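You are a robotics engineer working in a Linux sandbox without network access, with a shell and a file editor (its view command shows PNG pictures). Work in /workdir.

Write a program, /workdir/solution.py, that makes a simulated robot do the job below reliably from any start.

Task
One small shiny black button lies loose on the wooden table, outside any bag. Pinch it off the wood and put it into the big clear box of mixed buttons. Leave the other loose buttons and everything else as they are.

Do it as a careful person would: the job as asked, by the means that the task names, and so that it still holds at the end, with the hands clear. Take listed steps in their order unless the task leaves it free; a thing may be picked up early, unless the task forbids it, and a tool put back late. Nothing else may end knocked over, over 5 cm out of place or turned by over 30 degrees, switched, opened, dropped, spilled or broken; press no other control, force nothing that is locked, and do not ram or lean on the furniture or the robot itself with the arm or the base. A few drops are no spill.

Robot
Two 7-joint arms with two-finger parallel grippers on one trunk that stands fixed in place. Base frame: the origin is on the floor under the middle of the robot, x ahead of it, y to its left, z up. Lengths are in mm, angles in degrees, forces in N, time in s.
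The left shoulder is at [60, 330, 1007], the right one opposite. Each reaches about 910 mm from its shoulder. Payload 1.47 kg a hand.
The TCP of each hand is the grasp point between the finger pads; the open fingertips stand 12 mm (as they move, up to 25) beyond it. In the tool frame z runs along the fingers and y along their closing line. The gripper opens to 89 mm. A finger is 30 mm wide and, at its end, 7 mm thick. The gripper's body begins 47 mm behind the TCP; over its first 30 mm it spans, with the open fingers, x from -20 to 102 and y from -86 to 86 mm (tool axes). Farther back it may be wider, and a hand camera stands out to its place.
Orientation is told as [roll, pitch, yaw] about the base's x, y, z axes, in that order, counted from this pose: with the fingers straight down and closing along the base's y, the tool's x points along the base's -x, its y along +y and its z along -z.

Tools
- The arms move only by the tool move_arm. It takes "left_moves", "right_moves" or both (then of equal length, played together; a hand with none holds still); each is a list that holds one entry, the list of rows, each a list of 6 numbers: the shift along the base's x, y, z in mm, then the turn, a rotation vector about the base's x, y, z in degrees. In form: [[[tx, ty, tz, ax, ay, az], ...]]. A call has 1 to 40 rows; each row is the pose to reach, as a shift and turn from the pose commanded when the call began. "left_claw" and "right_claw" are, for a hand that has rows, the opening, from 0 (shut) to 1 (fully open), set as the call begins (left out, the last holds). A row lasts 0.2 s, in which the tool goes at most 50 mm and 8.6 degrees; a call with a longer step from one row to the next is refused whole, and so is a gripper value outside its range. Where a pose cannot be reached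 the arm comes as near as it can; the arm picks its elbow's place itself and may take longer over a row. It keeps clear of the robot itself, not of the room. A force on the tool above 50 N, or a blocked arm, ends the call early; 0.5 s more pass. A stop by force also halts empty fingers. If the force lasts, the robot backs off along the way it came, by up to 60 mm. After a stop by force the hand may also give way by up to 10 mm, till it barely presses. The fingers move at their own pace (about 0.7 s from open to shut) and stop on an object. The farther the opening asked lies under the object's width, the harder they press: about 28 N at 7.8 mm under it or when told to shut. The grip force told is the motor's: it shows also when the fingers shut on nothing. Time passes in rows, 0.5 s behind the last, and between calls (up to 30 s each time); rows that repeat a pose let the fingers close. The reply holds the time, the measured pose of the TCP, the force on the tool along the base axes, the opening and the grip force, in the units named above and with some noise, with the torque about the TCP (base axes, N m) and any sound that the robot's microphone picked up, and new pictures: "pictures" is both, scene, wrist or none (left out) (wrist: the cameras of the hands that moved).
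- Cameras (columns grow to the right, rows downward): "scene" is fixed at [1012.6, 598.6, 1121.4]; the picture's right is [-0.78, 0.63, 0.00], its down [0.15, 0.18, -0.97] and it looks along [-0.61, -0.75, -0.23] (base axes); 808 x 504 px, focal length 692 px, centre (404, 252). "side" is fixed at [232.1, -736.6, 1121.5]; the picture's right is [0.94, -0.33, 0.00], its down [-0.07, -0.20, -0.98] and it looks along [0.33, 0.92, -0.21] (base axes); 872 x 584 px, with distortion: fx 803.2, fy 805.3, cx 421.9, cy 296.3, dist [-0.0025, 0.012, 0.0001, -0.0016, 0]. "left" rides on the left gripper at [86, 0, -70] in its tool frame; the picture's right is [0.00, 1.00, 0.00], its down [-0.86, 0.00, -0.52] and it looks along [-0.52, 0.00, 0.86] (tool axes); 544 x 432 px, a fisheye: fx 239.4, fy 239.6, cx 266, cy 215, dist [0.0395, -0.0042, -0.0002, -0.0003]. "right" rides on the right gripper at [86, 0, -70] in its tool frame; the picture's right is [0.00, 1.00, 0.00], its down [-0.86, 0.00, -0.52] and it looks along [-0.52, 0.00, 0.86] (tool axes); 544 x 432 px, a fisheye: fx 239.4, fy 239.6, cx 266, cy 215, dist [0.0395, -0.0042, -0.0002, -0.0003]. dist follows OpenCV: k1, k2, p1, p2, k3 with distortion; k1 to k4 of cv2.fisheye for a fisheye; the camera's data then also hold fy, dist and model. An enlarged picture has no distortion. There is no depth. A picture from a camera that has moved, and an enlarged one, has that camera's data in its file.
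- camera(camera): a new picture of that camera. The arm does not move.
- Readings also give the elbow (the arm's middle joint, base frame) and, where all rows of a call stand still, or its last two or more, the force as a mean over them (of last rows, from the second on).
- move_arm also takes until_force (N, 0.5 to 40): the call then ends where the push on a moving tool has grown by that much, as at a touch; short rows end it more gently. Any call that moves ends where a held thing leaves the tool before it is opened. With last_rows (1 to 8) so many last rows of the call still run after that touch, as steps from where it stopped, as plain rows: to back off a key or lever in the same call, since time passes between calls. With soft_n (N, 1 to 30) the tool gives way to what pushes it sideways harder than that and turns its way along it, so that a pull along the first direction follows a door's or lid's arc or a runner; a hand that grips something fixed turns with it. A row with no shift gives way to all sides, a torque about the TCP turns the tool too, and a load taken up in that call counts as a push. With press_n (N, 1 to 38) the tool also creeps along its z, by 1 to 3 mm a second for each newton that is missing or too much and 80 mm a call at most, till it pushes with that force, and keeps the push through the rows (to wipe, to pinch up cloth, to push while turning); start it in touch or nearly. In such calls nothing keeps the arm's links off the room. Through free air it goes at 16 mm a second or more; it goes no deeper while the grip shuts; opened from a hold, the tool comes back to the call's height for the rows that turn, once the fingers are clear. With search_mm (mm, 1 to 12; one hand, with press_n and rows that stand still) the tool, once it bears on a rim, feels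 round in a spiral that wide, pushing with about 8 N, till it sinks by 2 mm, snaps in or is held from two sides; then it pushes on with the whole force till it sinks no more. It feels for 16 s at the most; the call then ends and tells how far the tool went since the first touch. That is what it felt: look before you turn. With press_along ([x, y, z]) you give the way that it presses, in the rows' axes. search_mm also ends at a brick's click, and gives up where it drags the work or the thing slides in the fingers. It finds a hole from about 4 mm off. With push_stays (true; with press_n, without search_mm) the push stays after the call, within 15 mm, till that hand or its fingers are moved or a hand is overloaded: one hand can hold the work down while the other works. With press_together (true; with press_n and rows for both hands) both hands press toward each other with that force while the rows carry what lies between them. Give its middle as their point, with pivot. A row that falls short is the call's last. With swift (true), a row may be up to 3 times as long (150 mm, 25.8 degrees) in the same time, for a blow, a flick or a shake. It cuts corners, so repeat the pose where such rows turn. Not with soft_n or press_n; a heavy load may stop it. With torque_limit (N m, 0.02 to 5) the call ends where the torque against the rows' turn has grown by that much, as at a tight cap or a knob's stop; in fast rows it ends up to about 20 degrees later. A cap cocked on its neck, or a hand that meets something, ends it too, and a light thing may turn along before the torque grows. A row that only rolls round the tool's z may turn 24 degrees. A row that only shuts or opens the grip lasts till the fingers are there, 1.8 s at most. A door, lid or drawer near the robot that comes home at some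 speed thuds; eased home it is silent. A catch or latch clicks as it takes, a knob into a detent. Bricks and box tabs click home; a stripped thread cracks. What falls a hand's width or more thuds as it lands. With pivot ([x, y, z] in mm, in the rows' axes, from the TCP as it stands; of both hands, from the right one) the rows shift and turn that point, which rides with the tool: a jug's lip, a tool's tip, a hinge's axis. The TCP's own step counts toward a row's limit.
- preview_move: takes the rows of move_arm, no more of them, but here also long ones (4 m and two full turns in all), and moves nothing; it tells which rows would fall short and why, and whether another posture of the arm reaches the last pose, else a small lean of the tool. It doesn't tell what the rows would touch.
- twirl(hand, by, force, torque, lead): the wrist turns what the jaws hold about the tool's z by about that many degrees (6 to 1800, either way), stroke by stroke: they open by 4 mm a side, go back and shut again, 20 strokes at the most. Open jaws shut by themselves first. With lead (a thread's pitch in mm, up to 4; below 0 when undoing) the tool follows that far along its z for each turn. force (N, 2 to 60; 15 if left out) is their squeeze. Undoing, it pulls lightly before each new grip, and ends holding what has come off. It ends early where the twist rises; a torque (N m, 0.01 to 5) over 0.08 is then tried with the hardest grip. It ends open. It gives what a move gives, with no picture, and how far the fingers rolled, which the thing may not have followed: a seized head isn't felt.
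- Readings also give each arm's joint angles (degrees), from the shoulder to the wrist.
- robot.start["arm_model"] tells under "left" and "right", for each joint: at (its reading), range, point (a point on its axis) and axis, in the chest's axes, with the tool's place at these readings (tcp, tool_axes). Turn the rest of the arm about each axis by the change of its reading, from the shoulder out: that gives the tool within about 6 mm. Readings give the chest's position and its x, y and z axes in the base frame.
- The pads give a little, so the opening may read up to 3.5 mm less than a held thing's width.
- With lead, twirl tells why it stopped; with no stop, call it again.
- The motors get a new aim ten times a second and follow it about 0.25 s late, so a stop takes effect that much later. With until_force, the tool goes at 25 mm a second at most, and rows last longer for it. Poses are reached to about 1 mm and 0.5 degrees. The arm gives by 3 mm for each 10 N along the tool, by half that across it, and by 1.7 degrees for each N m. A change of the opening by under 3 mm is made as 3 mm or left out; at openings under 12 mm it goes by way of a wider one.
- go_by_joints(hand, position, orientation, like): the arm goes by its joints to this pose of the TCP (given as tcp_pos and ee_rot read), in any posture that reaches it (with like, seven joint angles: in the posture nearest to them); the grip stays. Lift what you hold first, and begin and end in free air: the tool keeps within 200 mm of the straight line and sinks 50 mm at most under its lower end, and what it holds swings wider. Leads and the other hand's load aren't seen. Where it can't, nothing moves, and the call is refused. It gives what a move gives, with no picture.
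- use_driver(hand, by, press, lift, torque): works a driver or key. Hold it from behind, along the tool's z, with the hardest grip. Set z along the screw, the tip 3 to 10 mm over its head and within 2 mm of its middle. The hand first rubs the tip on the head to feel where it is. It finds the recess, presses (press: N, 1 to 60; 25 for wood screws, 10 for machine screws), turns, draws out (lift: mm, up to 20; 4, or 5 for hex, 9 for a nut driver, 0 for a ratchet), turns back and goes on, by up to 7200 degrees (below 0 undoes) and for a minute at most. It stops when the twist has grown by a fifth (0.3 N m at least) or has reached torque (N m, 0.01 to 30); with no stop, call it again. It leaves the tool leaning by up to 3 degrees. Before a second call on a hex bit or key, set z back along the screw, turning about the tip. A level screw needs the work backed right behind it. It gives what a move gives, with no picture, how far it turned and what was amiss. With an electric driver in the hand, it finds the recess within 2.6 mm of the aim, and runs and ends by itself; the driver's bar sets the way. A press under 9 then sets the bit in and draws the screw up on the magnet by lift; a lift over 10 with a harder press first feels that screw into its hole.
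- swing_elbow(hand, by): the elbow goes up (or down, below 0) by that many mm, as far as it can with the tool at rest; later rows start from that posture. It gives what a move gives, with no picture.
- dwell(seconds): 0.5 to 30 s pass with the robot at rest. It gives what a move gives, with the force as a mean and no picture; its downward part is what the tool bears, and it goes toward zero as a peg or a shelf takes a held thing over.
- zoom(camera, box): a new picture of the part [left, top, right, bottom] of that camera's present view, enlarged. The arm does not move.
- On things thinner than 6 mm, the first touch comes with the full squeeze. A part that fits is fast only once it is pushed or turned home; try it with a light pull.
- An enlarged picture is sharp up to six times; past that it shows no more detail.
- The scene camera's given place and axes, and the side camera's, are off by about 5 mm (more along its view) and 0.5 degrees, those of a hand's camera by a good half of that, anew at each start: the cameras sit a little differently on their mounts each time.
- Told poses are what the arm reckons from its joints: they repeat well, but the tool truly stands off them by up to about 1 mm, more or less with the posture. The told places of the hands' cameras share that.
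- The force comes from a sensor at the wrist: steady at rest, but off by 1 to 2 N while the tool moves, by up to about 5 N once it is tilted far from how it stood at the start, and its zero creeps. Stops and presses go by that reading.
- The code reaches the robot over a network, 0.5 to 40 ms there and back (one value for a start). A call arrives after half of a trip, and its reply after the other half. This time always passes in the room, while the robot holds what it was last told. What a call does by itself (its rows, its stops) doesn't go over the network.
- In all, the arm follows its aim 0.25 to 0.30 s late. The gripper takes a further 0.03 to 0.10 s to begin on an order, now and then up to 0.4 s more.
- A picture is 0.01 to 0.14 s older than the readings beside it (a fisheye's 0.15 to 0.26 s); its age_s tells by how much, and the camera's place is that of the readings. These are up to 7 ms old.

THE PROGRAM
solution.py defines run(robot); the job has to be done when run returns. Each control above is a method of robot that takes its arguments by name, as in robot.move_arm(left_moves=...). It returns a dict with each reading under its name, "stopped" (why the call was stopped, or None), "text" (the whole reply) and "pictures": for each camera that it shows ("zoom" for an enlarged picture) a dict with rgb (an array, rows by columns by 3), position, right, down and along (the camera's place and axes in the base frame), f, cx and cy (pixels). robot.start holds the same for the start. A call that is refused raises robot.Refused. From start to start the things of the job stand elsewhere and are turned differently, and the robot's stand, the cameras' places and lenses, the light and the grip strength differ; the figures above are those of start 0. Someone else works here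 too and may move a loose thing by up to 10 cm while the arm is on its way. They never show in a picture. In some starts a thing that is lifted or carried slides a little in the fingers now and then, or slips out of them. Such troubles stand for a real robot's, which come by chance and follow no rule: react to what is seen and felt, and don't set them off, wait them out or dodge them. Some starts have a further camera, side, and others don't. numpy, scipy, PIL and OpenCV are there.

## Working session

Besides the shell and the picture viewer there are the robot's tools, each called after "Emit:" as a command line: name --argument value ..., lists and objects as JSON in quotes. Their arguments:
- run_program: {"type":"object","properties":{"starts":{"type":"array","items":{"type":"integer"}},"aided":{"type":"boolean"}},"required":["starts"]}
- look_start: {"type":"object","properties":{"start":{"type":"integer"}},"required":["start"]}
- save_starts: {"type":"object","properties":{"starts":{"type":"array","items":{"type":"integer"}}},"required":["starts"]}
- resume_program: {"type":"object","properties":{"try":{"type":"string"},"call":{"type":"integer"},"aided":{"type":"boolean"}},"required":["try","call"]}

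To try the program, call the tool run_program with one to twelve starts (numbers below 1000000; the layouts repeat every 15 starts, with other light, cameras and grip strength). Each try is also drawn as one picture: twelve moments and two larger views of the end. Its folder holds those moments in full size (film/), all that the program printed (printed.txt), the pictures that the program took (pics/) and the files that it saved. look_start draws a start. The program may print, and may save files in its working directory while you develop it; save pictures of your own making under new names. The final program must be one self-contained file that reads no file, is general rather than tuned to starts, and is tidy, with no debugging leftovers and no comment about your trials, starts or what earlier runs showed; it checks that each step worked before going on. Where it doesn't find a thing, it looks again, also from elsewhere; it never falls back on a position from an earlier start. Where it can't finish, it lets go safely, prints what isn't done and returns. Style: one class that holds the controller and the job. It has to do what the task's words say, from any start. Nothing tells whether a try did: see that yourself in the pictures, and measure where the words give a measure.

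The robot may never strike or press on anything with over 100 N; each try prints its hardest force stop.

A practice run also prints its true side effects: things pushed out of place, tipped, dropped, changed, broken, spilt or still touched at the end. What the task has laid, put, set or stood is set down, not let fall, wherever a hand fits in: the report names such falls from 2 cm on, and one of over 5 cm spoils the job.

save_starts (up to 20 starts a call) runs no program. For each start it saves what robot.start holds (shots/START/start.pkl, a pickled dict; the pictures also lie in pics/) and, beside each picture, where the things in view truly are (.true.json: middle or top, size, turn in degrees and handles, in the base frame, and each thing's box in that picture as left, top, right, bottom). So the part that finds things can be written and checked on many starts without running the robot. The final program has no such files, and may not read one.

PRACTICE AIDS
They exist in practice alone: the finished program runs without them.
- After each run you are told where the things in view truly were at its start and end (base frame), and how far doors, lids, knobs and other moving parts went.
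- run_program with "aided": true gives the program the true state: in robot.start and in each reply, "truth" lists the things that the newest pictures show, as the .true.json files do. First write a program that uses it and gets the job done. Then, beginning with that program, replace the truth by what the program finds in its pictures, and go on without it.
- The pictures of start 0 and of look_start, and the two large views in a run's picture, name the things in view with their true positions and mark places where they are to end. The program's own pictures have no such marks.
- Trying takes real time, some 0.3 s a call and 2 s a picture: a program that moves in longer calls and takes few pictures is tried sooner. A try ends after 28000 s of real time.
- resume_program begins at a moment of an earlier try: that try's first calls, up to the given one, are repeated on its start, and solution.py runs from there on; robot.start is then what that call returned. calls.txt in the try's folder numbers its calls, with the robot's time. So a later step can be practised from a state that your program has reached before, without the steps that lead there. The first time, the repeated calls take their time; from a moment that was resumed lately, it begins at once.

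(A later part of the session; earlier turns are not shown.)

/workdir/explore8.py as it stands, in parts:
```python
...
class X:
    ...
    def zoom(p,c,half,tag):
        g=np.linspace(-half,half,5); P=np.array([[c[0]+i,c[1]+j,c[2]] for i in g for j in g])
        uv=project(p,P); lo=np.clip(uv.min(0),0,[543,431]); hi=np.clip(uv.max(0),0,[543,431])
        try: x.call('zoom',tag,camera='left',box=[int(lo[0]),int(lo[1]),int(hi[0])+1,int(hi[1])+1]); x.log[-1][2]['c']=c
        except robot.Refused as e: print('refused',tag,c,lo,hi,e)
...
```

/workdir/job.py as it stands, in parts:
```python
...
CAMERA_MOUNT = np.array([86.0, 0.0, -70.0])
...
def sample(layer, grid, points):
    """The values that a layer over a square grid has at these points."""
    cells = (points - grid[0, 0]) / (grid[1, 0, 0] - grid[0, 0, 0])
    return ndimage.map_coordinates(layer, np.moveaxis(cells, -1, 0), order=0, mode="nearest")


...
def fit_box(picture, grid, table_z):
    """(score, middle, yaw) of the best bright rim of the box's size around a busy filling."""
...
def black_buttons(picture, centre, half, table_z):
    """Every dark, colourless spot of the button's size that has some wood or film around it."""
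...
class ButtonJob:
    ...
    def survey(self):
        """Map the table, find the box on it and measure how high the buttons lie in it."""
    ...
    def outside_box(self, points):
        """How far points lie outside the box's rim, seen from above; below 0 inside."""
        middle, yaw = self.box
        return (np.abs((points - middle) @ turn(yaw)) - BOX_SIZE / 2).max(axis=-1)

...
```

View /workdir/runs/088_start270/film.png

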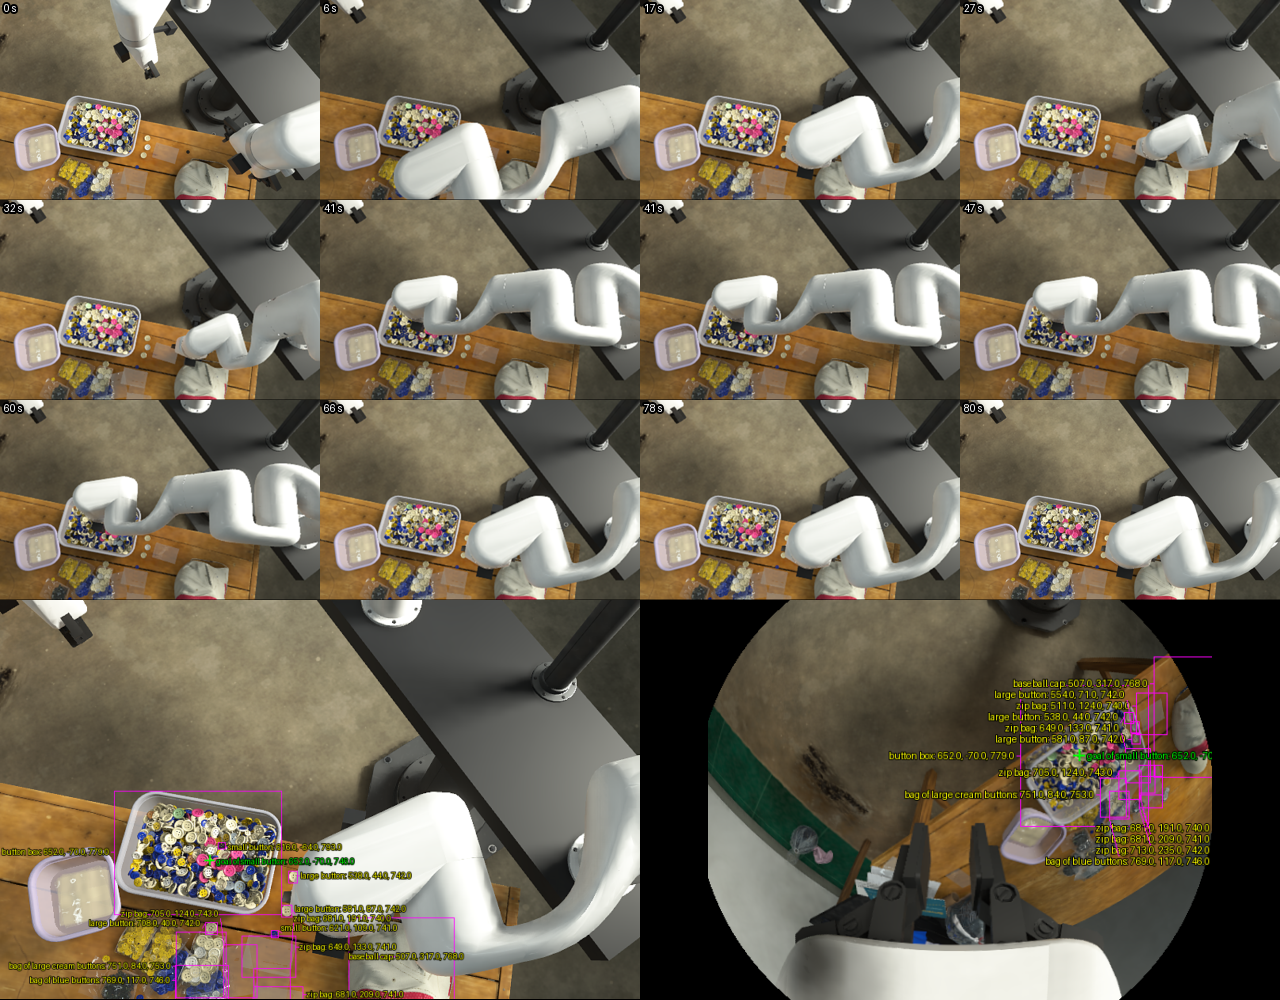

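```bash
cd /workdir; ls runs/088_start270/pics | grep left.png; python3 - <<'E'
import glob, cv2, numpy as np
fs = sorted(glob.glob("runs/088_start270/pics/*left.png"))
sel=[fs[1],fs[2],fs[-2],fs[-1]]
ims=[]
for f in sel:
    im=cv2.imread(f)[150:330,170:370]; im=cv2.resize(im,None,fx=3,fy=3,interpolation=cv2.INTER_CUBIC); cv2.putText(im,f.split('/')[-1],(4,20),0,.7,(0,255,255),2); ims.append(im)
cv2.imwrite("v/m2.png", np.vstack([np.hstack(ims[:2]),np.hstack(ims[2:])]))
E
```

```text
000_left.png
006_left.png
009_left.png
012_left.png
016_left.png
022_left.png
027_left.png
049_left.png
053_left.png
```

View /workdir/v/m2.png

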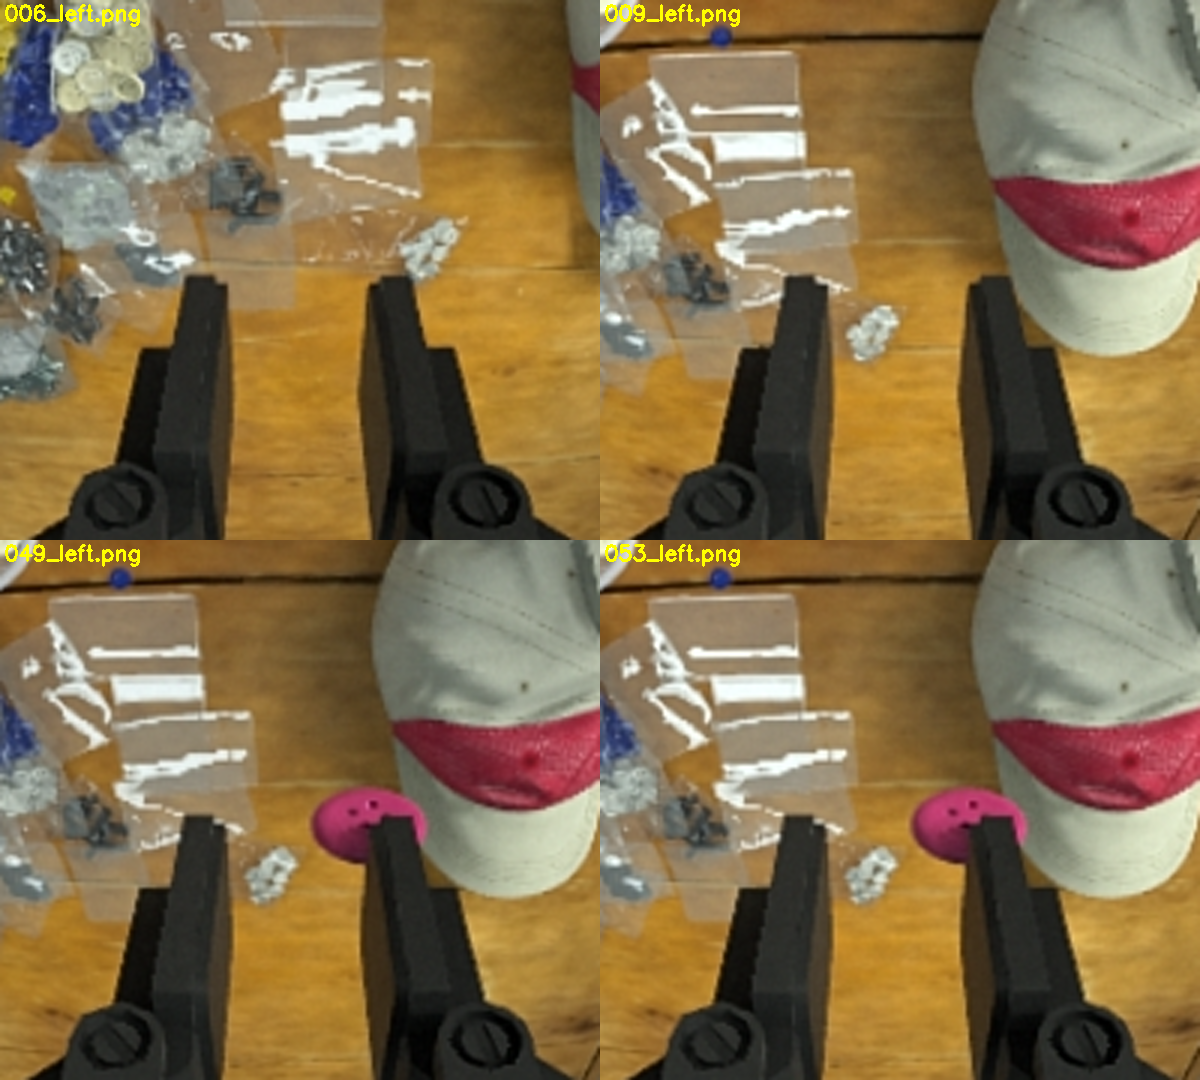

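```bash
cd /workdir; cat devwrap.py; cat exp27.py | head -60; sed -n 28,40p runs/088_start270/calls.txt
```

```text
# ---- development wrapper ----
import pickle, time as _time, sys as _sys
_run = run
class _Proxy:
    def __init__(s, r):
        s._r = r; s.start = r.start; s.Refused = r.Refused; s.log = [("start", "start", {}, r.start)]; s.f = open("log.txt", "w")
    def __getattr__(s, n):
        def f(**k):
            fr = _sys._getframe(1); names = []
            while fr and fr.f_code.co_name not in ("run", "put_button_in_box"): names.append(fr.f_code.co_name); fr = fr.f_back
            tag = "/".join(x for x in names[::-1] if x not in ("play", "<listcomp>", "move"))
            o = getattr(s._r, n)(**k)
            s.log.append((tag, n, k, o))
            b = [(t["centre"], t.get("tilt")) for t in o.get("truth", []) or [] if t["name"] == "small button" and t["size"][0] == 12.0][:1]
            rows = len((k.get("left_moves") or [[]])[0])
            print(len(s.log) - 1, tag, n, rows or "", o.get("time_s"), (o.get("stopped") or "")[:75], o.get("left_tcp_pos", ""), o.get("left_ee_rot", [""] * 3)[2], o.get("left_contact_force", ""), o.get("left_gripper_width", ""), o.get("left_gripper_force", ""), o.get("heard") or "", b or "", file=s.f, flush=True)
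            return o
        return f
def _trace(cls, name, px):
    g = getattr(cls, name) if cls else globals()[name]
    def w(*a, **k):
        r = g(*a, **k)
        with np.printoptions(precision=1, suppress=True):
            extra = ""
            if name in ("carry", "pinch", "table_is_clear"):
                j = px.job = a[0]; extra = f"h={j.tip_height():.0f} w={j.state['left_gripper_width']} out={j.outside_box(j.tcp()[:2]):.0f}"
                if not r: px.short.append(f"{name}:NO({extra})")
            if name == "buttons_on_table":
                if r: print("   >> seen", [{k: v for k, v in b.items() if k != "picture"} for b in r], file=px.f, flush=True)
            else: print("   >>", name, np.array(r).round(0).tolist() if name == "route" else r, extra, file=px.f, flush=True)
        return r
    if cls: setattr(cls, name, w)
    else: globals()[name] = w
def run(robot):
    px = _Proxy(robot); px.short = []
    for n in ("measure_heap", "plan_pinch", "route", "buttons_on_table", "carry", "pinch", "table_is_clear"): _trace(ButtonJob, n, px)
    for n in ("between_jaws", "fit_box", "table_height"): _trace(None, n, px)
    try:
        _run(px); j = px.job
        tr = [(t, o["time_s"], [x["centre"] for x in o["truth"] if x["name"] == "small button" and x["size"][0] == 12.0]) for t, n, k, o in px.log if n in ("move_arm", "dwell") and o.get("truth")]
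        last = max(i for i, (t, s, c) in enumerate(tr) if "carry" in t or "lower" in t)
        c = np.array([c[0] for t, s, c in tr[last:] if c]); L = (c[:, :2] - j.box[0]) @ turn(j.box[1])
        px.short.append(f"at {L[0][0]:.0f},{L[0][1]:.0f} z {c[0][2]-740:.0f}>{c[-1][2]-740:.0f} d " + ",".join(f"{v:.0f}" for v in np.linalg.norm(np.diff(c, axis=0), axis=1)[:8]) + f" t={tr[-1][1]-tr[last][1]:.1f}")
        j.move([300.0, 620.0, 1150.0], 150.0)
    finally:
        print(" ".join(px.short)[:600])
        if KEEP:
            for t, n, k, o in px.log:
                for p in o.get("pictures", {}).values(): p["rgb"] = cv2.imencode(".jpg", p["rgb"], [1, 97])[1]
            pickle.dump(px.log, open("log.pkl", "wb"))
KEEP = True


class W(ButtonJob):
    lift = 0.0
    def squeeze(self):
        gap, force = self.lift if self.n else (0, TOUCH)
        if gap:
            shift = LAST[0][1] * tool_plane(self.yaw)[:, 1]
            self.move(self.tcp() + [*shift, 6.0])
            self.stay(4, opening=gap); self.feel_down(-5.0)
        press = {"press_n": force, "press_along": [0.0, 0.0, -1.0]}
        self.note += f" h{self.tip_height():.1f}"
        self.stay(4, **press); self.note += f">{self.tip_height():.1f}"
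        self.stay(4, opening=0.0, **press)
        self.note += f" w{self.opening():.1f}"
    def thing(self, name, near):
        c = [np.array(t["centre"]) for t in self.state["truth"] if t["name"] == name]
        return min(c, key=lambda p: np.linalg.norm(p[:2] - near), default=np.zeros(3))
def run(robot):
    rng = np.random.default_rng(); j = W(robot); j.note = ""; j.n = 0; j.lift = VARIANTS[rng.integers(len(VARIANTS))]
    j.get_ready(); j.survey()
    bag = j.thing("zip bag", j.box[0] + (-141, 195))
    try:
        for j.n in range(4):
            for _ in range(4):
                b = j.search()
                if not b: raise RuntimeError("lost")
                if j.pinch(b["place"]): break
                j.note += " miss"; j.last_place = j.tcp()[:2]; j.let_go()
            else: raise RuntimeError("unpinched")
            j.missed_yaws = []
            j.move(j.tcp() + [0, 0, 25.0]); j.stay()
            j.note += f" bag{(j.thing('zip bag', bag[:2]) - bag).astype(int).tolist()} |"
            if j.n == 3: break
            spot = bag[:2] + turn(-44) @ [rng.uniform(0, 30), rng.uniform(-18, 5)]
            if j.holding():
                j.move(j.route(spot)); j.feel_down(1.0)
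            j.last_place = j.tcp()[:2]; j.let_go()
        j.back_out()
    except RuntimeError as e: j.note += " " + str(e); j.back_out()
    print(j.lift, j.note)
    j.move([300.0, 620.0, 1150.0], 150.0)
VARIANTS = [(0, 12.0), (15, 12.0)]
LAST = [None]; _bj = between_jaws
def between_jaws(*a):
    r = _bj(*a); LAST[0] = r[0]; return r
28 35.4 s dwell
29 35.4 s camera
30 41.3 s move_arm
31 42.3 s dwell
32 42.4 s camera
33 44.8 s move_arm
34 46.1 s move_arm
35 47.1 s move_arm
36 59.7 s dwell
37 60.7 s move_arm
38 61.8 s move_arm
39 64.6 s move_arm
40 65.7 s dwell
```

```bash
cd /workdir; cat > solution.py <<'E'
import numpy as np, cv2
def run(robot):
    s = robot.start
    print(s["text"][:600])
    n=[0]
    def shot(tag):
        robot.dwell(seconds=0.5)
        p = robot.zoom(camera="left", box=[206,205,326,305])["pictures"]["zoom"]
        im = cv2.resize(p["rgb"][...,::-1], (420,350)); cv2.putText(im, tag, (4,20),0,.7,(0,255,255),2)
        cv2.imwrite(f"shot_{n[0]}.png", im); n[0]+=1
    def mv(rows, **k):
        r = robot.move_arm(left_moves=[rows], **k)
        print(r["time_s"], r["stopped"], r["left_tcp_pos"], r["left_contact_force"], r["left_gripper_width"], r["left_gripper_force"], r.get("heard"))
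        return r
    shot("start")
    mv([[0,0,15,0,0,0]]); shot("up15")
    mv([[0,0,20,0,0,0],[0,0,40,0,0,0]]); shot("up55")
    r = robot.camera(camera="right")
    mv([[0,0,-20,0,0,0],[0,0,-40,0,0,0]])
    mv([[0]*6], left_claw=0.0); shot("shut")
    mv([[0]*6], left_claw=24/89); shot("open")
    mv([[0,0,20,0,0,0],[0,0,40,0,0,0]]); shot("up55")
E
```

```text
(no output)
```

Emit:
resume_program --try "088_start270" --call 37

```text
start 270: the program ran to its end; ended at 73 s after 19 calls; force stops 0; side effects: none; picture: runs/089_start270/film.png
truly, at the start (base frame, mm): small button middle [443.0, 164.0, 741.0], turned 13.0 degrees; button box middle [652.0, -70.0, 779.0], turned -44.0 degrees; large button middle [538.0, 44.0, 742.0], turned 52.0 degrees; baseball cap middle [507.0, 317.0, 768.0]; large button middle [554.0, 71.0, 742.0], turned 12.0 degrees; large button middle [581.0, 87.0, 742.0], turned -28.0 degrees; zip bag middle [511.0, 124.0, 740.0]; small button middle [621.0, 109.0, 741.0], turned 79.0 degrees; large button middle [708.0, 40.0, 742.0], turned 110.0 degrees; zip bag middle [649.0, 133.0, 741.0]
truly, at the end (base frame, mm): small button middle [616.0, -64.0, 792.0], turned 90.0 degrees; button box middle [652.0, -70.0, 779.0], turned -44.0 degrees; large button middle [538.0, 44.0, 742.0], turned 52.0 degrees; large button middle [708.0, 40.0, 742.0], turned 110.0 degrees; large button middle [554.0, 71.0, 742.0], turned 12.0 degrees; large button middle [581.0, 87.0, 742.0], turned -28.0 degrees; small button middle [621.0, 109.0, 741.0], turned 79.0 degrees; bag of large cream buttons middle [751.0, 84.0, 753.0], turned -45.0 degrees; zip bag middle [649.0, 133.0, 741.0]; bag of small yellow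 buttons middle [807.0, 39.0, 752.0], turned -45.0 degrees; bag of small yellow buttons middle [822.0, -20.0, 749.0], turned -45.0 degrees; zip bag middle [705.0, 124.0, 743.0]; zip bag middle [511.0, 124.0, 740.0]; bag of blue buttons middle [806.0, 68.0, 748.0], turned -45.0 degrees; bag of blue buttons middle [769.0, 117.0, 746.0], turned -45.0 degrees; new zip bag middle [850.0, -125.0, 745.0]
time_s: 60.7
left_tcp_pos: [616.0, -64.6, 836.0]
left_ee_rot: [-0.1, 0.1, 45.1]
left_contact_force: [-0.3, 0.2, 0.0]
left_mean force: [-0.33, 0.22, 0.01]
left_wrist_torque: [-0.03, -0.06, 0.0]
left_gripper_width: 23.9
left_gripper_force: 0.0
left_joint angles: [35.2, 51.0, 0.2, 62.8, -0.1, 66.1, -99.5]
left_elbow: [272.8, 179.1, 1150.0]
right_tcp_pos: [619.8, -348.5, 1100.0]
right_ee_rot: [-0.1, -0.1, 5.1]
right_contact_force: [-0.2, -0.2, -0.3]
right_mean force: [-0.15, -0.25, -0.21]
right_wrist_torque: [0.04, -0.02, 0.0]
right_gripper_width: 23.5
right_gripper_force: 0.0
right_joint angles: 
62.5 None [615.5, -63.9, 850.3] [-0.4, 0.5, -0.4] 23.9 0.0 None
64.7 None [615.7, -63.5, 890.8] [-0.8, 0.1, -0.1] 23.9 0.1 None
66.9 None [616.4, -63.9, 850.9] [-0.4, -0.1, 0.2] 23.9 0.0 None
67.8 None [615.6, -63.5, 851.0] [-0.2, 0.1, -0.1] 0.0 19.6 None
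69.9 None [615.6, -63.5, 850.9] [-0.5, 0.4, -0.3] 23.9 0.0 None
72.0 None [615.7, -63.4, 891.3] [-0.2, 0.0, -0.1] 23.9 0.1 None
```

```bash
cd /workdir; cat > shots.py <<'E'
import glob, cv2, numpy as np, sys
fs = sorted(glob.glob(f"runs/{sys.argv[1]}_start*/shot_*.png"), key=lambda f:(f.split('/')[1], int(f.split('_')[-1][:-4])))
ims=[cv2.imread(f) for f in fs]; k=int(sys.argv[2]) if len(sys.argv)>2 else 3
while len(ims)%k: ims.append(ims[0]*0)
cv2.imwrite("v/m.png", np.vstack([np.hstack(ims[i:i+k]) for i in range(0,len(ims),k)]))
E
python3 shots.py 089
```

```text
(no output)
```

View /workdir/v/m.png

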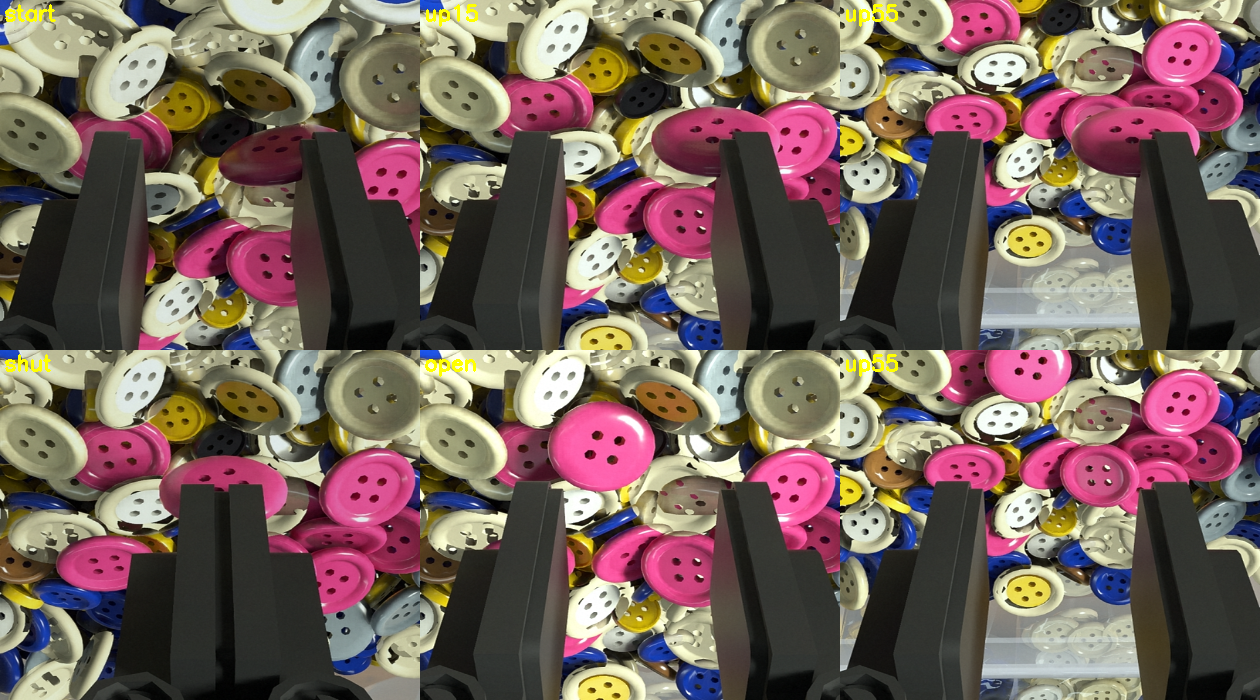

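```bash
cd /workdir; cp job.py solution.py; cat runs/088_start263/printed.txt; python3 - <<'E'
import re
L=[l.split() for l in open("runs/088_start263/calls.txt")]
out=[];prev=None
for l in L:
    k=l[3][:4]
    if k=="zoom" and prev=="zoom": continue
    out.append(f"{l[0]}:{l[1]}{k[0]}"); prev=k
print(" ".join(out[:140]))
E
ls runs/088_start263/pics | head -150 | tr '\n' ' '
```

```text
Not done: the black button is not set down in the box, since no loose black button was found on the table.
1:3.6m 2:9.5g 3:10.7m 4:11.7d 5:11.7c 6:13.0m 7:14.0d 8:14.0c 9:20.0d 10:20.0c 11:20.1z 14:22.0m 15:23.0d 16:23.0c 17:23.0z 18:24.2m 19:30.4m 20:31.4d 21:31.4c 22:31.4z 23:32.4m 24:34.3m 25:35.3d 26:35.3c 27:35.3z 28:36.1m 29:37.6m 30:38.6d 31:38.6c 32:43.0m 33:44.1m 34:44.9m 35:45.9d 36:45.9c 37:45.9z 38:46.9m 39:47.9d 40:47.9c 41:47.9z 42:48.6m 43:49.6d 44:49.7c 45:49.7z 46:51.4m 47:57.6m 48:58.6d 49:58.6c 50:58.6z 51:59.4m 52:61.1m 53:62.1d 54:62.1c 55:62.1z 61:64.0m 62:65.0d 63:65.0c 64:65.0z 65:67.8g 66:69.2m 67:73.0m 68:74.0d 69:74.0c 70:74.0z 71:77.8m 72:79.1m 73:79.8m 74:81.4m 75:82.7m 76:84.3m 77:86.0m 78:86.9m 79:88.7m 80:90.2m 81:92.7g 82:93.7d 83:93.7c 84:93.7z 90:96.0m 91:97.0d 92:97.0c 93:97.0z 100:99.5m 101:100.5d 102:100.5c 103:100.5z 109:103.1m 110:104.1d 111:104.1c 112:104.2z 113:105.8m 114:106.8d 115:106.8c 116:106.8z 117:107.5m 118:108.5d 119:108.5c 120:108.5z 121:109.5m 122:110.5d 123:110.5c 124:110.5z 125:111.3m 126:112.3d 127:112.3c 128:112.3z 135:114.0m 136:115.0d 137:115.0c 138:115.1z 143:117.6m 144:118.6d 145:118.6c 146:118.6z 147:119.4m 148:120.4d 149:120.4c 150:120.4z 151:121.5m 152:122.5d 153:122.5c 154:122.5z 155:123.3m 156:124.3d 157:124.3c 158:124.3z 162:127.2m 163:128.2d 164:128.2c 165:128.2z 170:131.3m 171:132.3d 172:132.3c 173:132.3z 174:133.1m 175:134.1d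 176:134.1c 177:134.1z 178:135.1m 179:136.1d 180:136.1c
000_left.json 000_left.png 000_right.json 000_right.png 000_scene.json 000_scene.png 000_side.json 000_side.png 006_left.json 006_left.png 009_left.json 009_left.png 012_left.json 012_left.png 013_zoom.json 013_zoom.png 014_zoom.json 014_zoom.png 015_zoom.json 015_zoom.png 018_left.json 018_left.png 019_zoom.json 019_zoom.png 024_left.json 024_left.png 025_zoom.json 025_zoom.png 029_left.json 029_left.png 030_zoom.json 030_zoom.png 035_right.json 035_right.png 041_left.json 041_left.png 042_zoom.json 042_zoom.png 045_left.json 045_left.png 046_zoom.json 046_zoom.png 050_left.json 050_left.png 051_zoom.json 051_zoom.png 056_left.json 056_left.png 057_zoom.json 057_zoom.png 061_left.json 061_left.png 062_zoom.json 062_zoom.png 063_zoom.json 063_zoom.png 064_zoom.json 064_zoom.png 065_zoom.json 065_zoom.png 066_zoom.json 066_zoom.png 067_zoom.json 067_zoom.png 071_left.json 071_left.png 072_zoom.json 072_zoom.png 078_left.json 078_left.png 079_zoom.json 079_zoom.png 095_left.json 095_left.png 096_zoom.json 096_zoom.png 097_zoom.json 097_zoom.png 098_zoom.json 098_zoom.png 099_zoom.json 099_zoom.png 100_zoom.json 100_zoom.png 101_zoom.json 101_zoom.png 105_left.json 105_left.png 106_zoom.json 106_zoom.png 107_zoom.json 107_zoom.png 108_zoom.json 108_zoom.png 109_zoom.json 109_zoom.png 110_zoom.json 110_zoom.png 111_zoom.json 111_zoom.png 112_zoom.json 112_zoom.png 115_left.json 115_left.png 116_zoom.json 116_zoom.png 117_zoom.json 117_zoom.png 118_zoom.json 118_zoom.png 119_zoom.json 119_zoom.png 120_zoom.json 120_zoom.png 121_zoom.json 121_zoom.png 125_left.json 125_left.png 126_zoom.json 126_zoom.png 129_left.json 129_left.png 130_zoom.json 130_zoom.png 133_left.json 133_left.png 134_zoom.json 134_zoom.png 138_left.json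 138_left.png 139_zoom.json 139_zoom.png 142_left.json 142_left.png 143_zoom.json 143_zoom.png 144_zoom.json 144_zoom.png 145_zoom.json 145_zoom.png 146_zoom.json 146_zoom.png 147_zoom.json 147_zoom.png 148_zoom.json 148_zoom.png 149_zoom.json 149_zoom.png 153_left.json 153_left.png 
```

View /workdir/runs/088_start263/film.png

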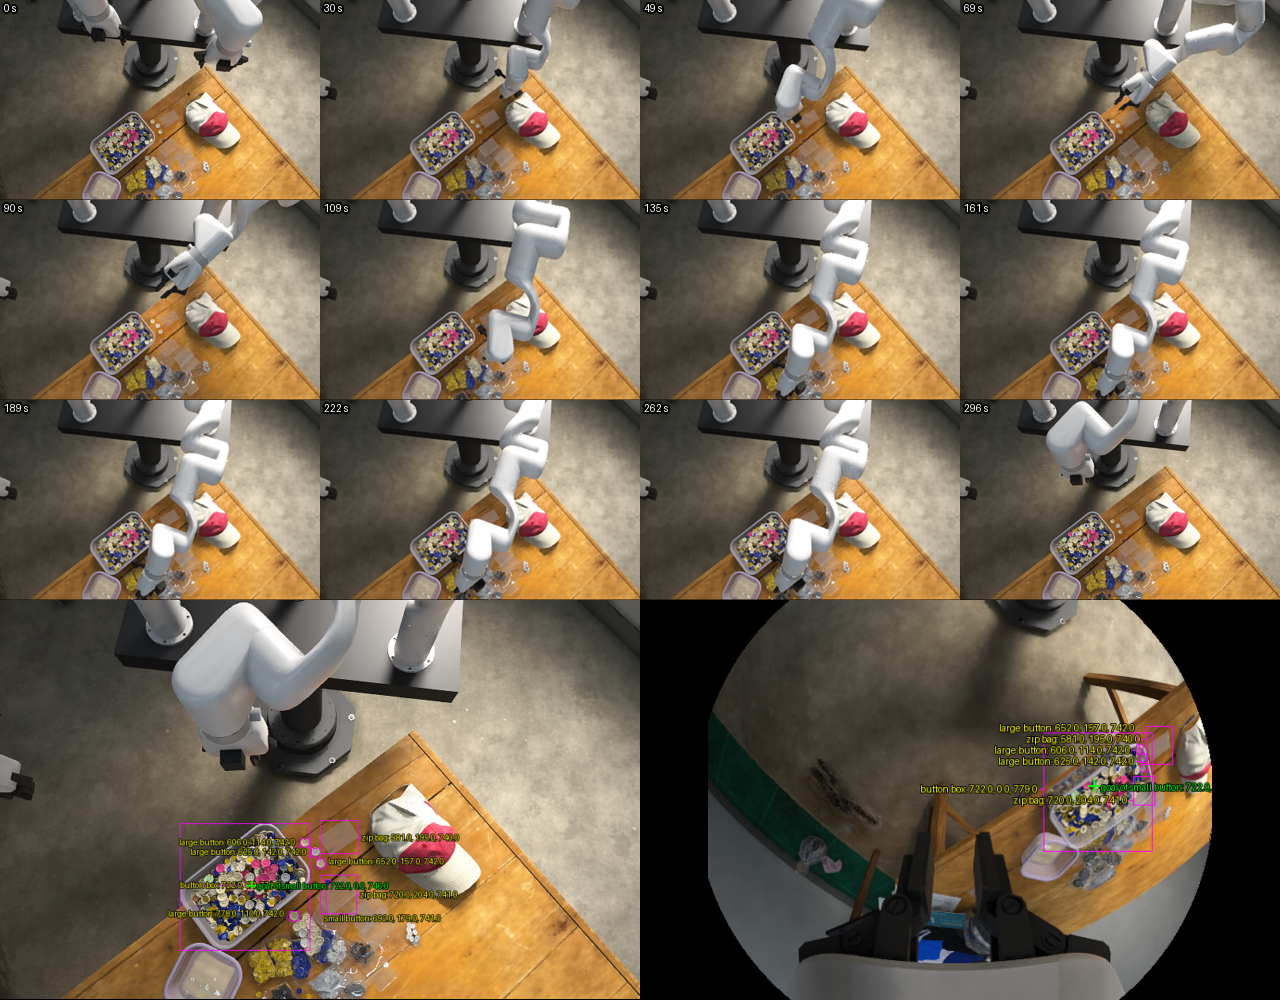

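```bash
cd /workdir; cat > pv.py <<'E'
import glob, cv2, numpy as np, sys
d=sys.argv[1]; ims=[]
for n in sys.argv[2:]:
    f=glob.glob(f"runs/{d}/pics/{int(n):03d}_*.png")[0]; im=cv2.imread(f); s=min(420/im.shape[1],330/im.shape[0])
    im=cv2.resize(im,None,fx=s,fy=s,interpolation=cv2.INTER_AREA); c=np.zeros((330,420,3),np.uint8); c[:im.shape[0],:im.shape[1]]=im[:330,:420]
    cv2.putText(c,f.split('/')[-1],(4,18),0,.6,(0,255,255),2); ims.append(c)
while len(ims)%3: ims.append(ims[0]*0)
cv2.imwrite("v/m.png", np.vstack([np.hstack(ims[i:i+3]) for i in range(0,len(ims),3)]))
E
python3 pv.py 088_start263 42 46 51 56 57 72 78 79 95
```

```text
(no output)
```

View /workdir/v/m.png

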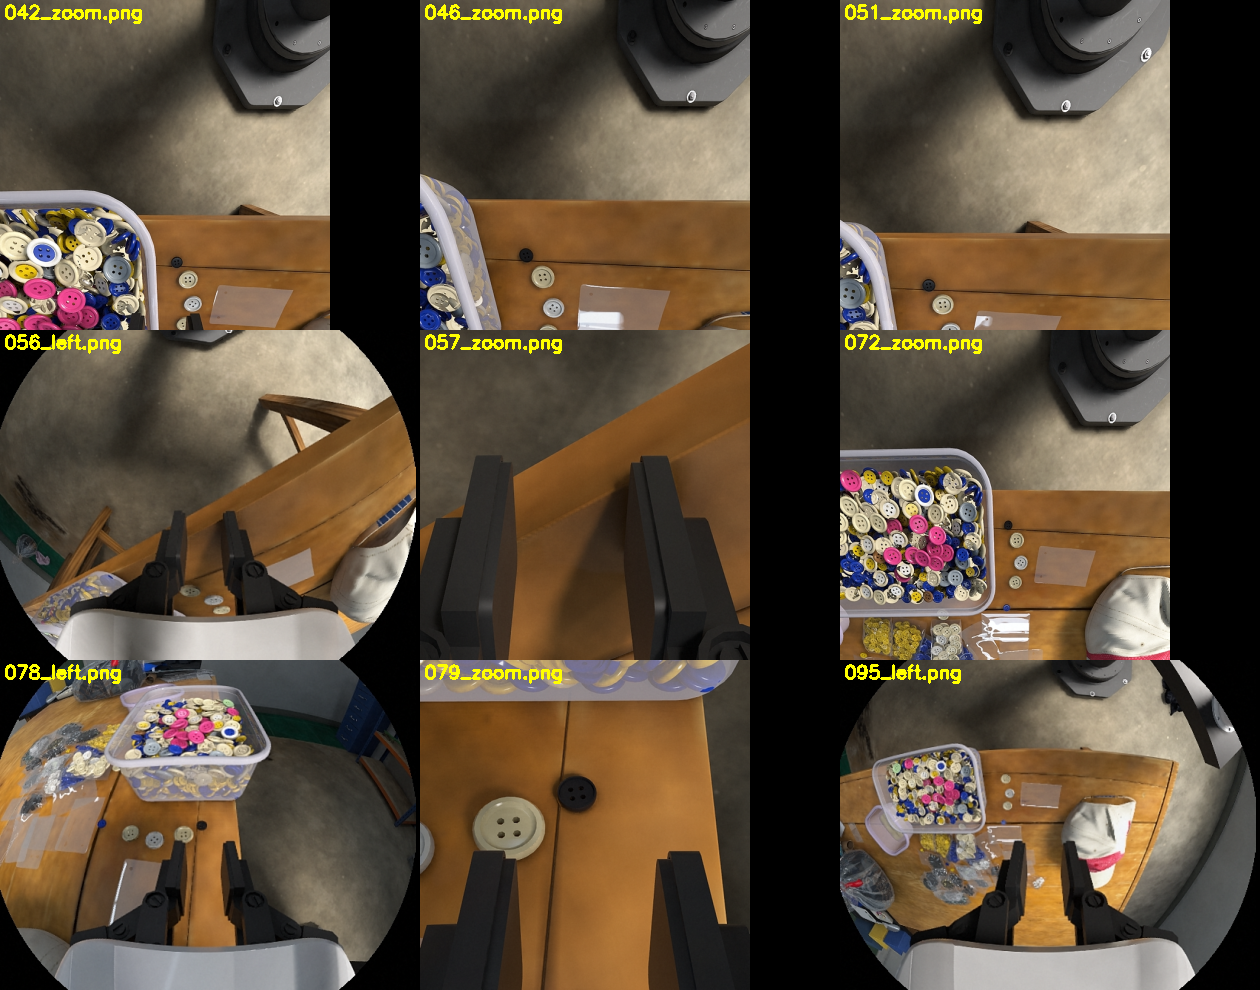

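```bash
cd /workdir; cat runs/088_start263/pics/056_left.json; echo; cat > t80.py <<'E'
import json, glob, cv2, numpy as np, job
from job import *
def load(d, n):
    f=glob.glob(f"runs/{d}/pics/{n:03d}_*.png")[0]; j=json.load(open(f[:-3]+"json"))
    p={k:(np.array(v) if isinstance(v,list) else v) for k,v in j.items()}
    p["rgb"]=cv2.imread(f)[...,::-1].copy()
    return p
if __name__=="__main__":
    d="088_start263"
    for n in (41,45,50,56,61,71,78,95):
        p=load(d,n); print(n, {k:np.round(v,2).tolist() for k,v in p.items() if k in("position","right","along")})
E
python3 t80.py; sed -n 1,40p data.py
```

```text
{"position": [437.3, 97.2, 835.1], "right": [-0.1753, 0.9845, 0.0003], "down": [0.8421, 0.1498, 0.5181], "along": [0.51, 0.0911, -0.8553], "f": 239.4, "cx": 266.0, "cy": 215.0, "fy": 239.6, "dist": [0.0395, -0.0042, -0.0002, -0.0003], "model": "fisheye", "age_s": 0.16}
41 {'position': [553.8, 24.7, 938.3], 'right': [-0.71, 0.71, -0.0], 'along': [0.37, 0.36, -0.86]}
45 {'position': [529.3, 91.4, 938.4], 'right': [-0.71, 0.71, -0.0], 'along': [0.37, 0.36, -0.86]}
50 {'position': [530.2, 48.1, 938.3], 'right': [-0.71, 0.71, -0.0], 'along': [0.37, 0.36, -0.86]}
56 {'position': [437.3, 97.2, 835.1], 'right': [-0.18, 0.98, 0.0], 'along': [0.51, 0.09, -0.86]}
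61 {'position': [437.1, 97.8, 938.8], 'right': [-0.17, 0.99, -0.0], 'along': [0.51, 0.09, -0.86]}
71 {'position': [589.0, 69.3, 1109.7], 'right': [-0.71, 0.71, -0.0], 'along': [0.37, 0.37, -0.85]}
78 {'position': [521.4, 167.0, 915.8], 'right': [-0.7, -0.72, -0.01], 'along': [0.4, -0.38, -0.83]}
95 {'position': [468.8, 89.6, 1110.3], 'right': [-0.71, 0.71, -0.0], 'along': [0.37, 0.36, -0.86]}
import pickle,glob,numpy as np
from scipy.spatial.transform import Rotation as Rot
R0=np.diag([-1.,1,-1])
def load(path):
    L=pickle.load(open(path+'/log.pkl','rb')); out={}; last=None
    for t,n,k,o in L:
        if 'left_tcp_pos' in o: last=o
        for c,p in o.get('pictures',{}).items():
            if c in('left','zoom'):
                p['tool']=Rot.from_euler('xyz',last['left_ee_rot'],degrees=True).as_matrix()@R0; p['tcp']=np.array(last['left_tcp_pos']); p['k']=k; p['width']=last['left_gripper_width']
                out.setdefault(t+('_z' if c=='zoom' and not t.endswith('z') and t!='tile' else ''),[]).append(p)
    T=L[0][3]['truth']; out['b']=np.array(T[0]['centre']); out['box']=np.array([t for t in T if t['name']=='button box'][0]['centre'])
    return out
RUNS=sorted(glob.glob('runs/008_*'))
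```

```bash
cd /workdir; cat > t80.py <<'E'
import json, glob, cv2, numpy as np, job
from job import *
_d = np.array([-0.86,0,-0.52]); _d/=np.linalg.norm(_d)
CAM = np.array([[0,1,0], _d, np.cross([0,1,0],_d)])
def raw(f):
    j=json.load(open(f[:-3]+"json"))
    p={k:(np.array(v) if isinstance(v,list) else v) for k,v in j.items()}
    p["rgb"]=cv2.imread(f)[...,::-1].copy(); return p
def load(d, n):
    f=glob.glob(f"runs/{d}/pics/{n:03d}_*.png")[0]; p=raw(f); q=p
    if "zoom" in f:
        q=raw([g for g in sorted(glob.glob(f"runs/{d}/pics/*_left.png")) if g<f][-1])
    tool=np.array([q["right"],q["down"],q["along"]]).T@CAM
    p["tool"]=tool; p["tcp"]=q["position"]-tool@CAMERA_MOUNT
    return p
class Fake:
    start={}; Refused=Exception
def surveyed(d, a=6, b=9):
    j=ButtonJob(Fake()); pics=iter([load(d,a),load(d,b)]); j.look_from=lambda l: next(pics); j.survey(); return j
if __name__=="__main__":
    d="088_start263"; j=surveyed(d); print(j.box, j.table_z, j.heap_top)
    r=load(d,35); print(fit_box(r,j.map,j.table_z))
    for n in (42,46,51,62,63,64,65,66,67,72,96,97,98,99,100,101):
        p=load(d,n); ray=p["along"]; c=(p["position"]+ray*(740-p["position"][2])/ray[2])[:2]
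        bs=black_buttons(p,c,110,740.)
        print(n, c.round(), [(b["place"].round().tolist(), round(b["free"],2), b["on_wood"], b["on_edge"], round(j.outside_box(b["place"])), round(sample(j.inland,j.map,b["place"][None])[0])) for b in bs])
E
python3 t80.py
```

```text
[array([716.,  -2.]), -44] 741.0 71.0
(np.float32(0.7347034), array([722.,  -8.]), -44)
42 [639. 109.] [([601.0, 90.0], np.float64(1.0), np.True_, np.False_, 15, 51)]
46 [614. 176.] [([601.0, 90.0], np.float64(1.0), np.True_, np.False_, 15, 51)]
51 [615. 132.] [([601.0, 89.0], np.float64(1.0), np.True_, np.False_, 15, 49)]
62 [555. 118.] []
63 [555. 118.] []
64 [555. 118.] []
65 [555. 118.] []
66 [555. 118.] []
67 [555. 118.] []
72 [750. 229.] []
96 [628. 247.] []
97 [628. 247.] []
98 [628. 247.] []
99 [628. 247.] []
100 [628. 247.] []
101 [628. 247.] []
```

```bash
cd /workdir; cat > t81.py <<'E'
from t80 import *
d="088_start263"; j=surveyed(d)
def centre(p):
    h,w=p["rgb"].shape[:2]; ray=p["along"]+p["right"]*(w/2-p["cx"])/p["f"]+p["down"]*(h/2-p["cy"])/p["f"]
    return (p["position"]+ray*(740-p["position"][2])/ray[2])[:2]
for n in (13,14,15,19,42,46,51,62,63,64,65,66,67,72,79,96,97,98,99,100,101,106,107,108,109,110,111,112,116,117,118,119,120,121):
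    p=load(d,n); c=centre(p)
    bs=black_buttons(p,c,130,740.)
    print(n, p["rgb"].shape[:2], round(p["f"]), c.round(), [(b["place"].round().tolist(), round(float(b["free"]),2), bool(b["on_wood"]), bool(b["on_edge"]), round(j.outside_box(b["place"])), round(sample(j.inland,j.map,b["place"][None])[0])) for b in bs])
E
python3 t81.py
```

```text
13 (544, 544) 385 [461.  84.] []
14 (544, 544) 562 [694.  84.] [([672.0, -3.0], 0.48, False, True, -58, 36)]
15 (544, 544) 562 [462. 314.] [([449.0, 272.0], 1.0, True, False, 251, 68)]
19 (544, 544) 369 [438. 262.] [([448.0, 273.0], 1.0, True, False, 253, 70)]
42 (544, 544) 335 [550.  22.] [([530.0, 91.0], 1.0, False, True, 68, -3), ([601.0, 90.0], 1.0, True, False, 15, 51)]
46 (544, 544) 369 [519.  81.] [([601.0, 90.0], 1.0, True, False, 15, 51)]
51 (544, 544) 373 [494.  67.] [([511.0, 109.0], 1.0, False, True, 93, -3), ([601.0, 89.0], 1.0, True, False, 15, 49)]
62 (544, 544) 432 [431. 107.] []
63 (544, 544) 246 [360. 235.] []
64 (544, 544) 682 [563. 109.] []
65 (544, 544) 288 [342. 245.] []
66 (544, 544) 626 [573. -31.] []
67 (544, 544) 616 [561. 234.] []
72 (544, 544) 379 [579.  61.] [([602.0, 89.0], 1.0, True, False, 15, 49), ([672.0, -4.0], 0.47, False, True, -57, 34)]
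79 (544, 544) 1123 [596.  94.] [([605.0, 90.0], 1.0, True, False, 12, 53)]
96 (544, 544) 382 [460.  82.] []
97 (544, 544) 559 [463. 314.] []
98 (544, 544) 565 [692.  84.] [([672.0, -3.0], 0.47, False, True, -58, 36)]
99 (544, 544) 252 [199. 213.] []
100 (544, 544) 252 [ 595. -184.] []
101 (544, 544) 699 [701. 321.] []
106 (544, 544) 383 [581.  62.] []
107 (544, 544) 242 [330. 194.] []
108 (544, 544) 240 [ 717. -192.] []
109 (544, 544) 559 [583. 294.] []
110 (544, 544) 565 [814.  63.] [([775.0, -29.0], 0.58, False, True, -68, 91)]
111 (544, 544) 251 [319. 193.] []
112 (544, 544) 252 [ 716. -205.] []
116 (544, 544) 382 [462.  81.] []
117 (544, 544) 564 [462. 312.] []
118 (544, 544) 559 [693.  83.] [([671.0, -3.0], 0.48, False, True, -58, 36)]
119 (544, 544) 252 [196. 216.] []
120 (544, 544) 252 [ 592. -180.] []
121 (544, 544) 699 [701. 321.] []
```

```bash
cd /workdir; ls runs/088_start260/pics | grep png | head -32 | tr '\n' ' '; cat > solution.py <<'E'
def run(robot):
    print(robot.start["text"][:420])
    r = robot.move_arm(left_moves=[[[0.0]*6]*4], left_claw=0.0, press_n=3.0, press_along=[0.0,0.0,-1.0])
    print(r["stopped"]); print(r["text"][:700])
    robot.dwell(seconds=0.5)
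    robot.zoom(camera="left", box=[206,205,326,305])
E
```

```text
000_left.png 000_right.png 000_scene.png 000_side.png 006_left.png 010_left.png 013_left.png 014_zoom.png 015_zoom.png 018_left.png 019_zoom.png 024_left.png 025_zoom.png 030_left.png 031_zoom.png 038_left.png 039_zoom.png 042_left.png 043_zoom.png 049_left.png 050_zoom.png 055_left.png 056_zoom.png 060_right.png 066_left.png 067_zoom.png 071_left.png 072_zoom.png 077_left.png 078_zoom.png 082_left.png 083_zoom.png 
```

Emit:
resume_program --try "088_start260" --call 27

```text
start 260: the program ran to its end; ended at 39 s after 3 calls; force stops 1, the hardest at 50 N; side effects: none; picture: runs/090_start260/film.png
truly, at the start (base frame, mm): small button middle [415.0, 275.0, 741.0], turned 134.0 degrees; button box middle [722.0, 0.0, 779.0], turned -44.0 degrees; baseball cap middle [578.0, 387.0, 768.0]; zip bag middle [581.0, 195.0, 740.0]; large button middle [608.0, 114.0, 742.0], turned 52.0 degrees; large button middle [625.0, 142.0, 742.0], turned 12.0 degrees
truly, at the end (base frame, mm): small button middle [406.0, 284.0, 741.0], turned 108.0 degrees; button box middle [722.0, 0.0, 779.0], turned -44.0 degrees; zip bag middle [581.0, 195.0, 740.0]; baseball cap middle [578.0, 387.0, 768.0]; large button middle [625.0, 142.0, 742.0], turned 12.0 degrees; large button middle [608.0, 114.0, 742.0], turned 52.0 degrees; large button middle [652.0, 157.0, 742.0], turned -28.0 degrees; zip bag middle [720.0, 204.0, 741.0]; zip bag middle [752.0, 279.0, 741.0]; zip bag middle [752.0, 262.0, 740.0]; zip bag middle [784.0, 306.0, 742.0]; zip bag middle [776.0, 194.0, 743.0]; bag of a few white buttons middle [803.0, 356.0, 743.0], turned -45.0 degrees; large button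 middle [778.0, 110.0, 742.0], turned 110.0 degrees; bag of large cream buttons middle [822.0, 154.0, 753.0], turned -45.0 degrees; bag of cord locks middle [837.0, 274.0, 746.0], turned -45.0 degrees
time_s: 37.6
left_tcp_pos: [414.9, 273.7, 765.4]
left_ee_rot: [0.1, -0.2, 45.3]
left_contact_force: [-1.1, 0.4, 3.7]
left_wrist_torque: [-0.09, -0.04, -0.04]
left_gripper_width: 23.7
left_gripper_force: 0.0
left_joint angles: [12.8, 4.5, -3.6, 151.9, 0.2, 23.5, -125.6]
left_elbow: [134.0, 317.1, 1294.9]
right_tcp_pos: [619.7, -349.1, 1099.8]
right_ee_rot: [0.0, 0.0, 4.8]
right_contact_force: [-0.5, -0.1, -0.4]
right_
stopped in row 1 (left hand): the force on the tool passed its limit at 50 N (the readings are from after the stop); the commanded pose is now the measured one
time_s: 38.4
left_tcp_pos: [414.9, 273.2, 766.4]
left_ee_rot: [0.1, -0.1, 45.3]
left_contact_force: [-0.2, -0.1, 0.1]
left_wrist_torque: [0.02, -0.03, 0.0]
left_gripper_width: 0.0
left_gripper_force: 22.0
left_joint angles: [12.8, 4.4, -3.6, 151.9, 0.2, 23.8, -125.6]
left_elbow: [134.0, 317.1, 1294.9]
right_tcp_pos: [619.8, -349.1, 1099.8]
right_ee_rot: [0.0, 0.0, 4.8]
right_contact_force: [-0.5, -0.4, 0.2]
right_wrist_torque: [0.07, -0.07, 0.0]
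right_gripper_width: 23.7
right_gripper_force: 0.0
right_joint angles: [-38.3, 25.2, 51.8, 71.0, -19.6, 92.6, -175.1]
right_elbow: [207.0, -393.0, 1257.8]
left joints allow a turn about the tool's z of: [50.0, -300.0]
chest position: [0.0, 0.1, 1007.
```

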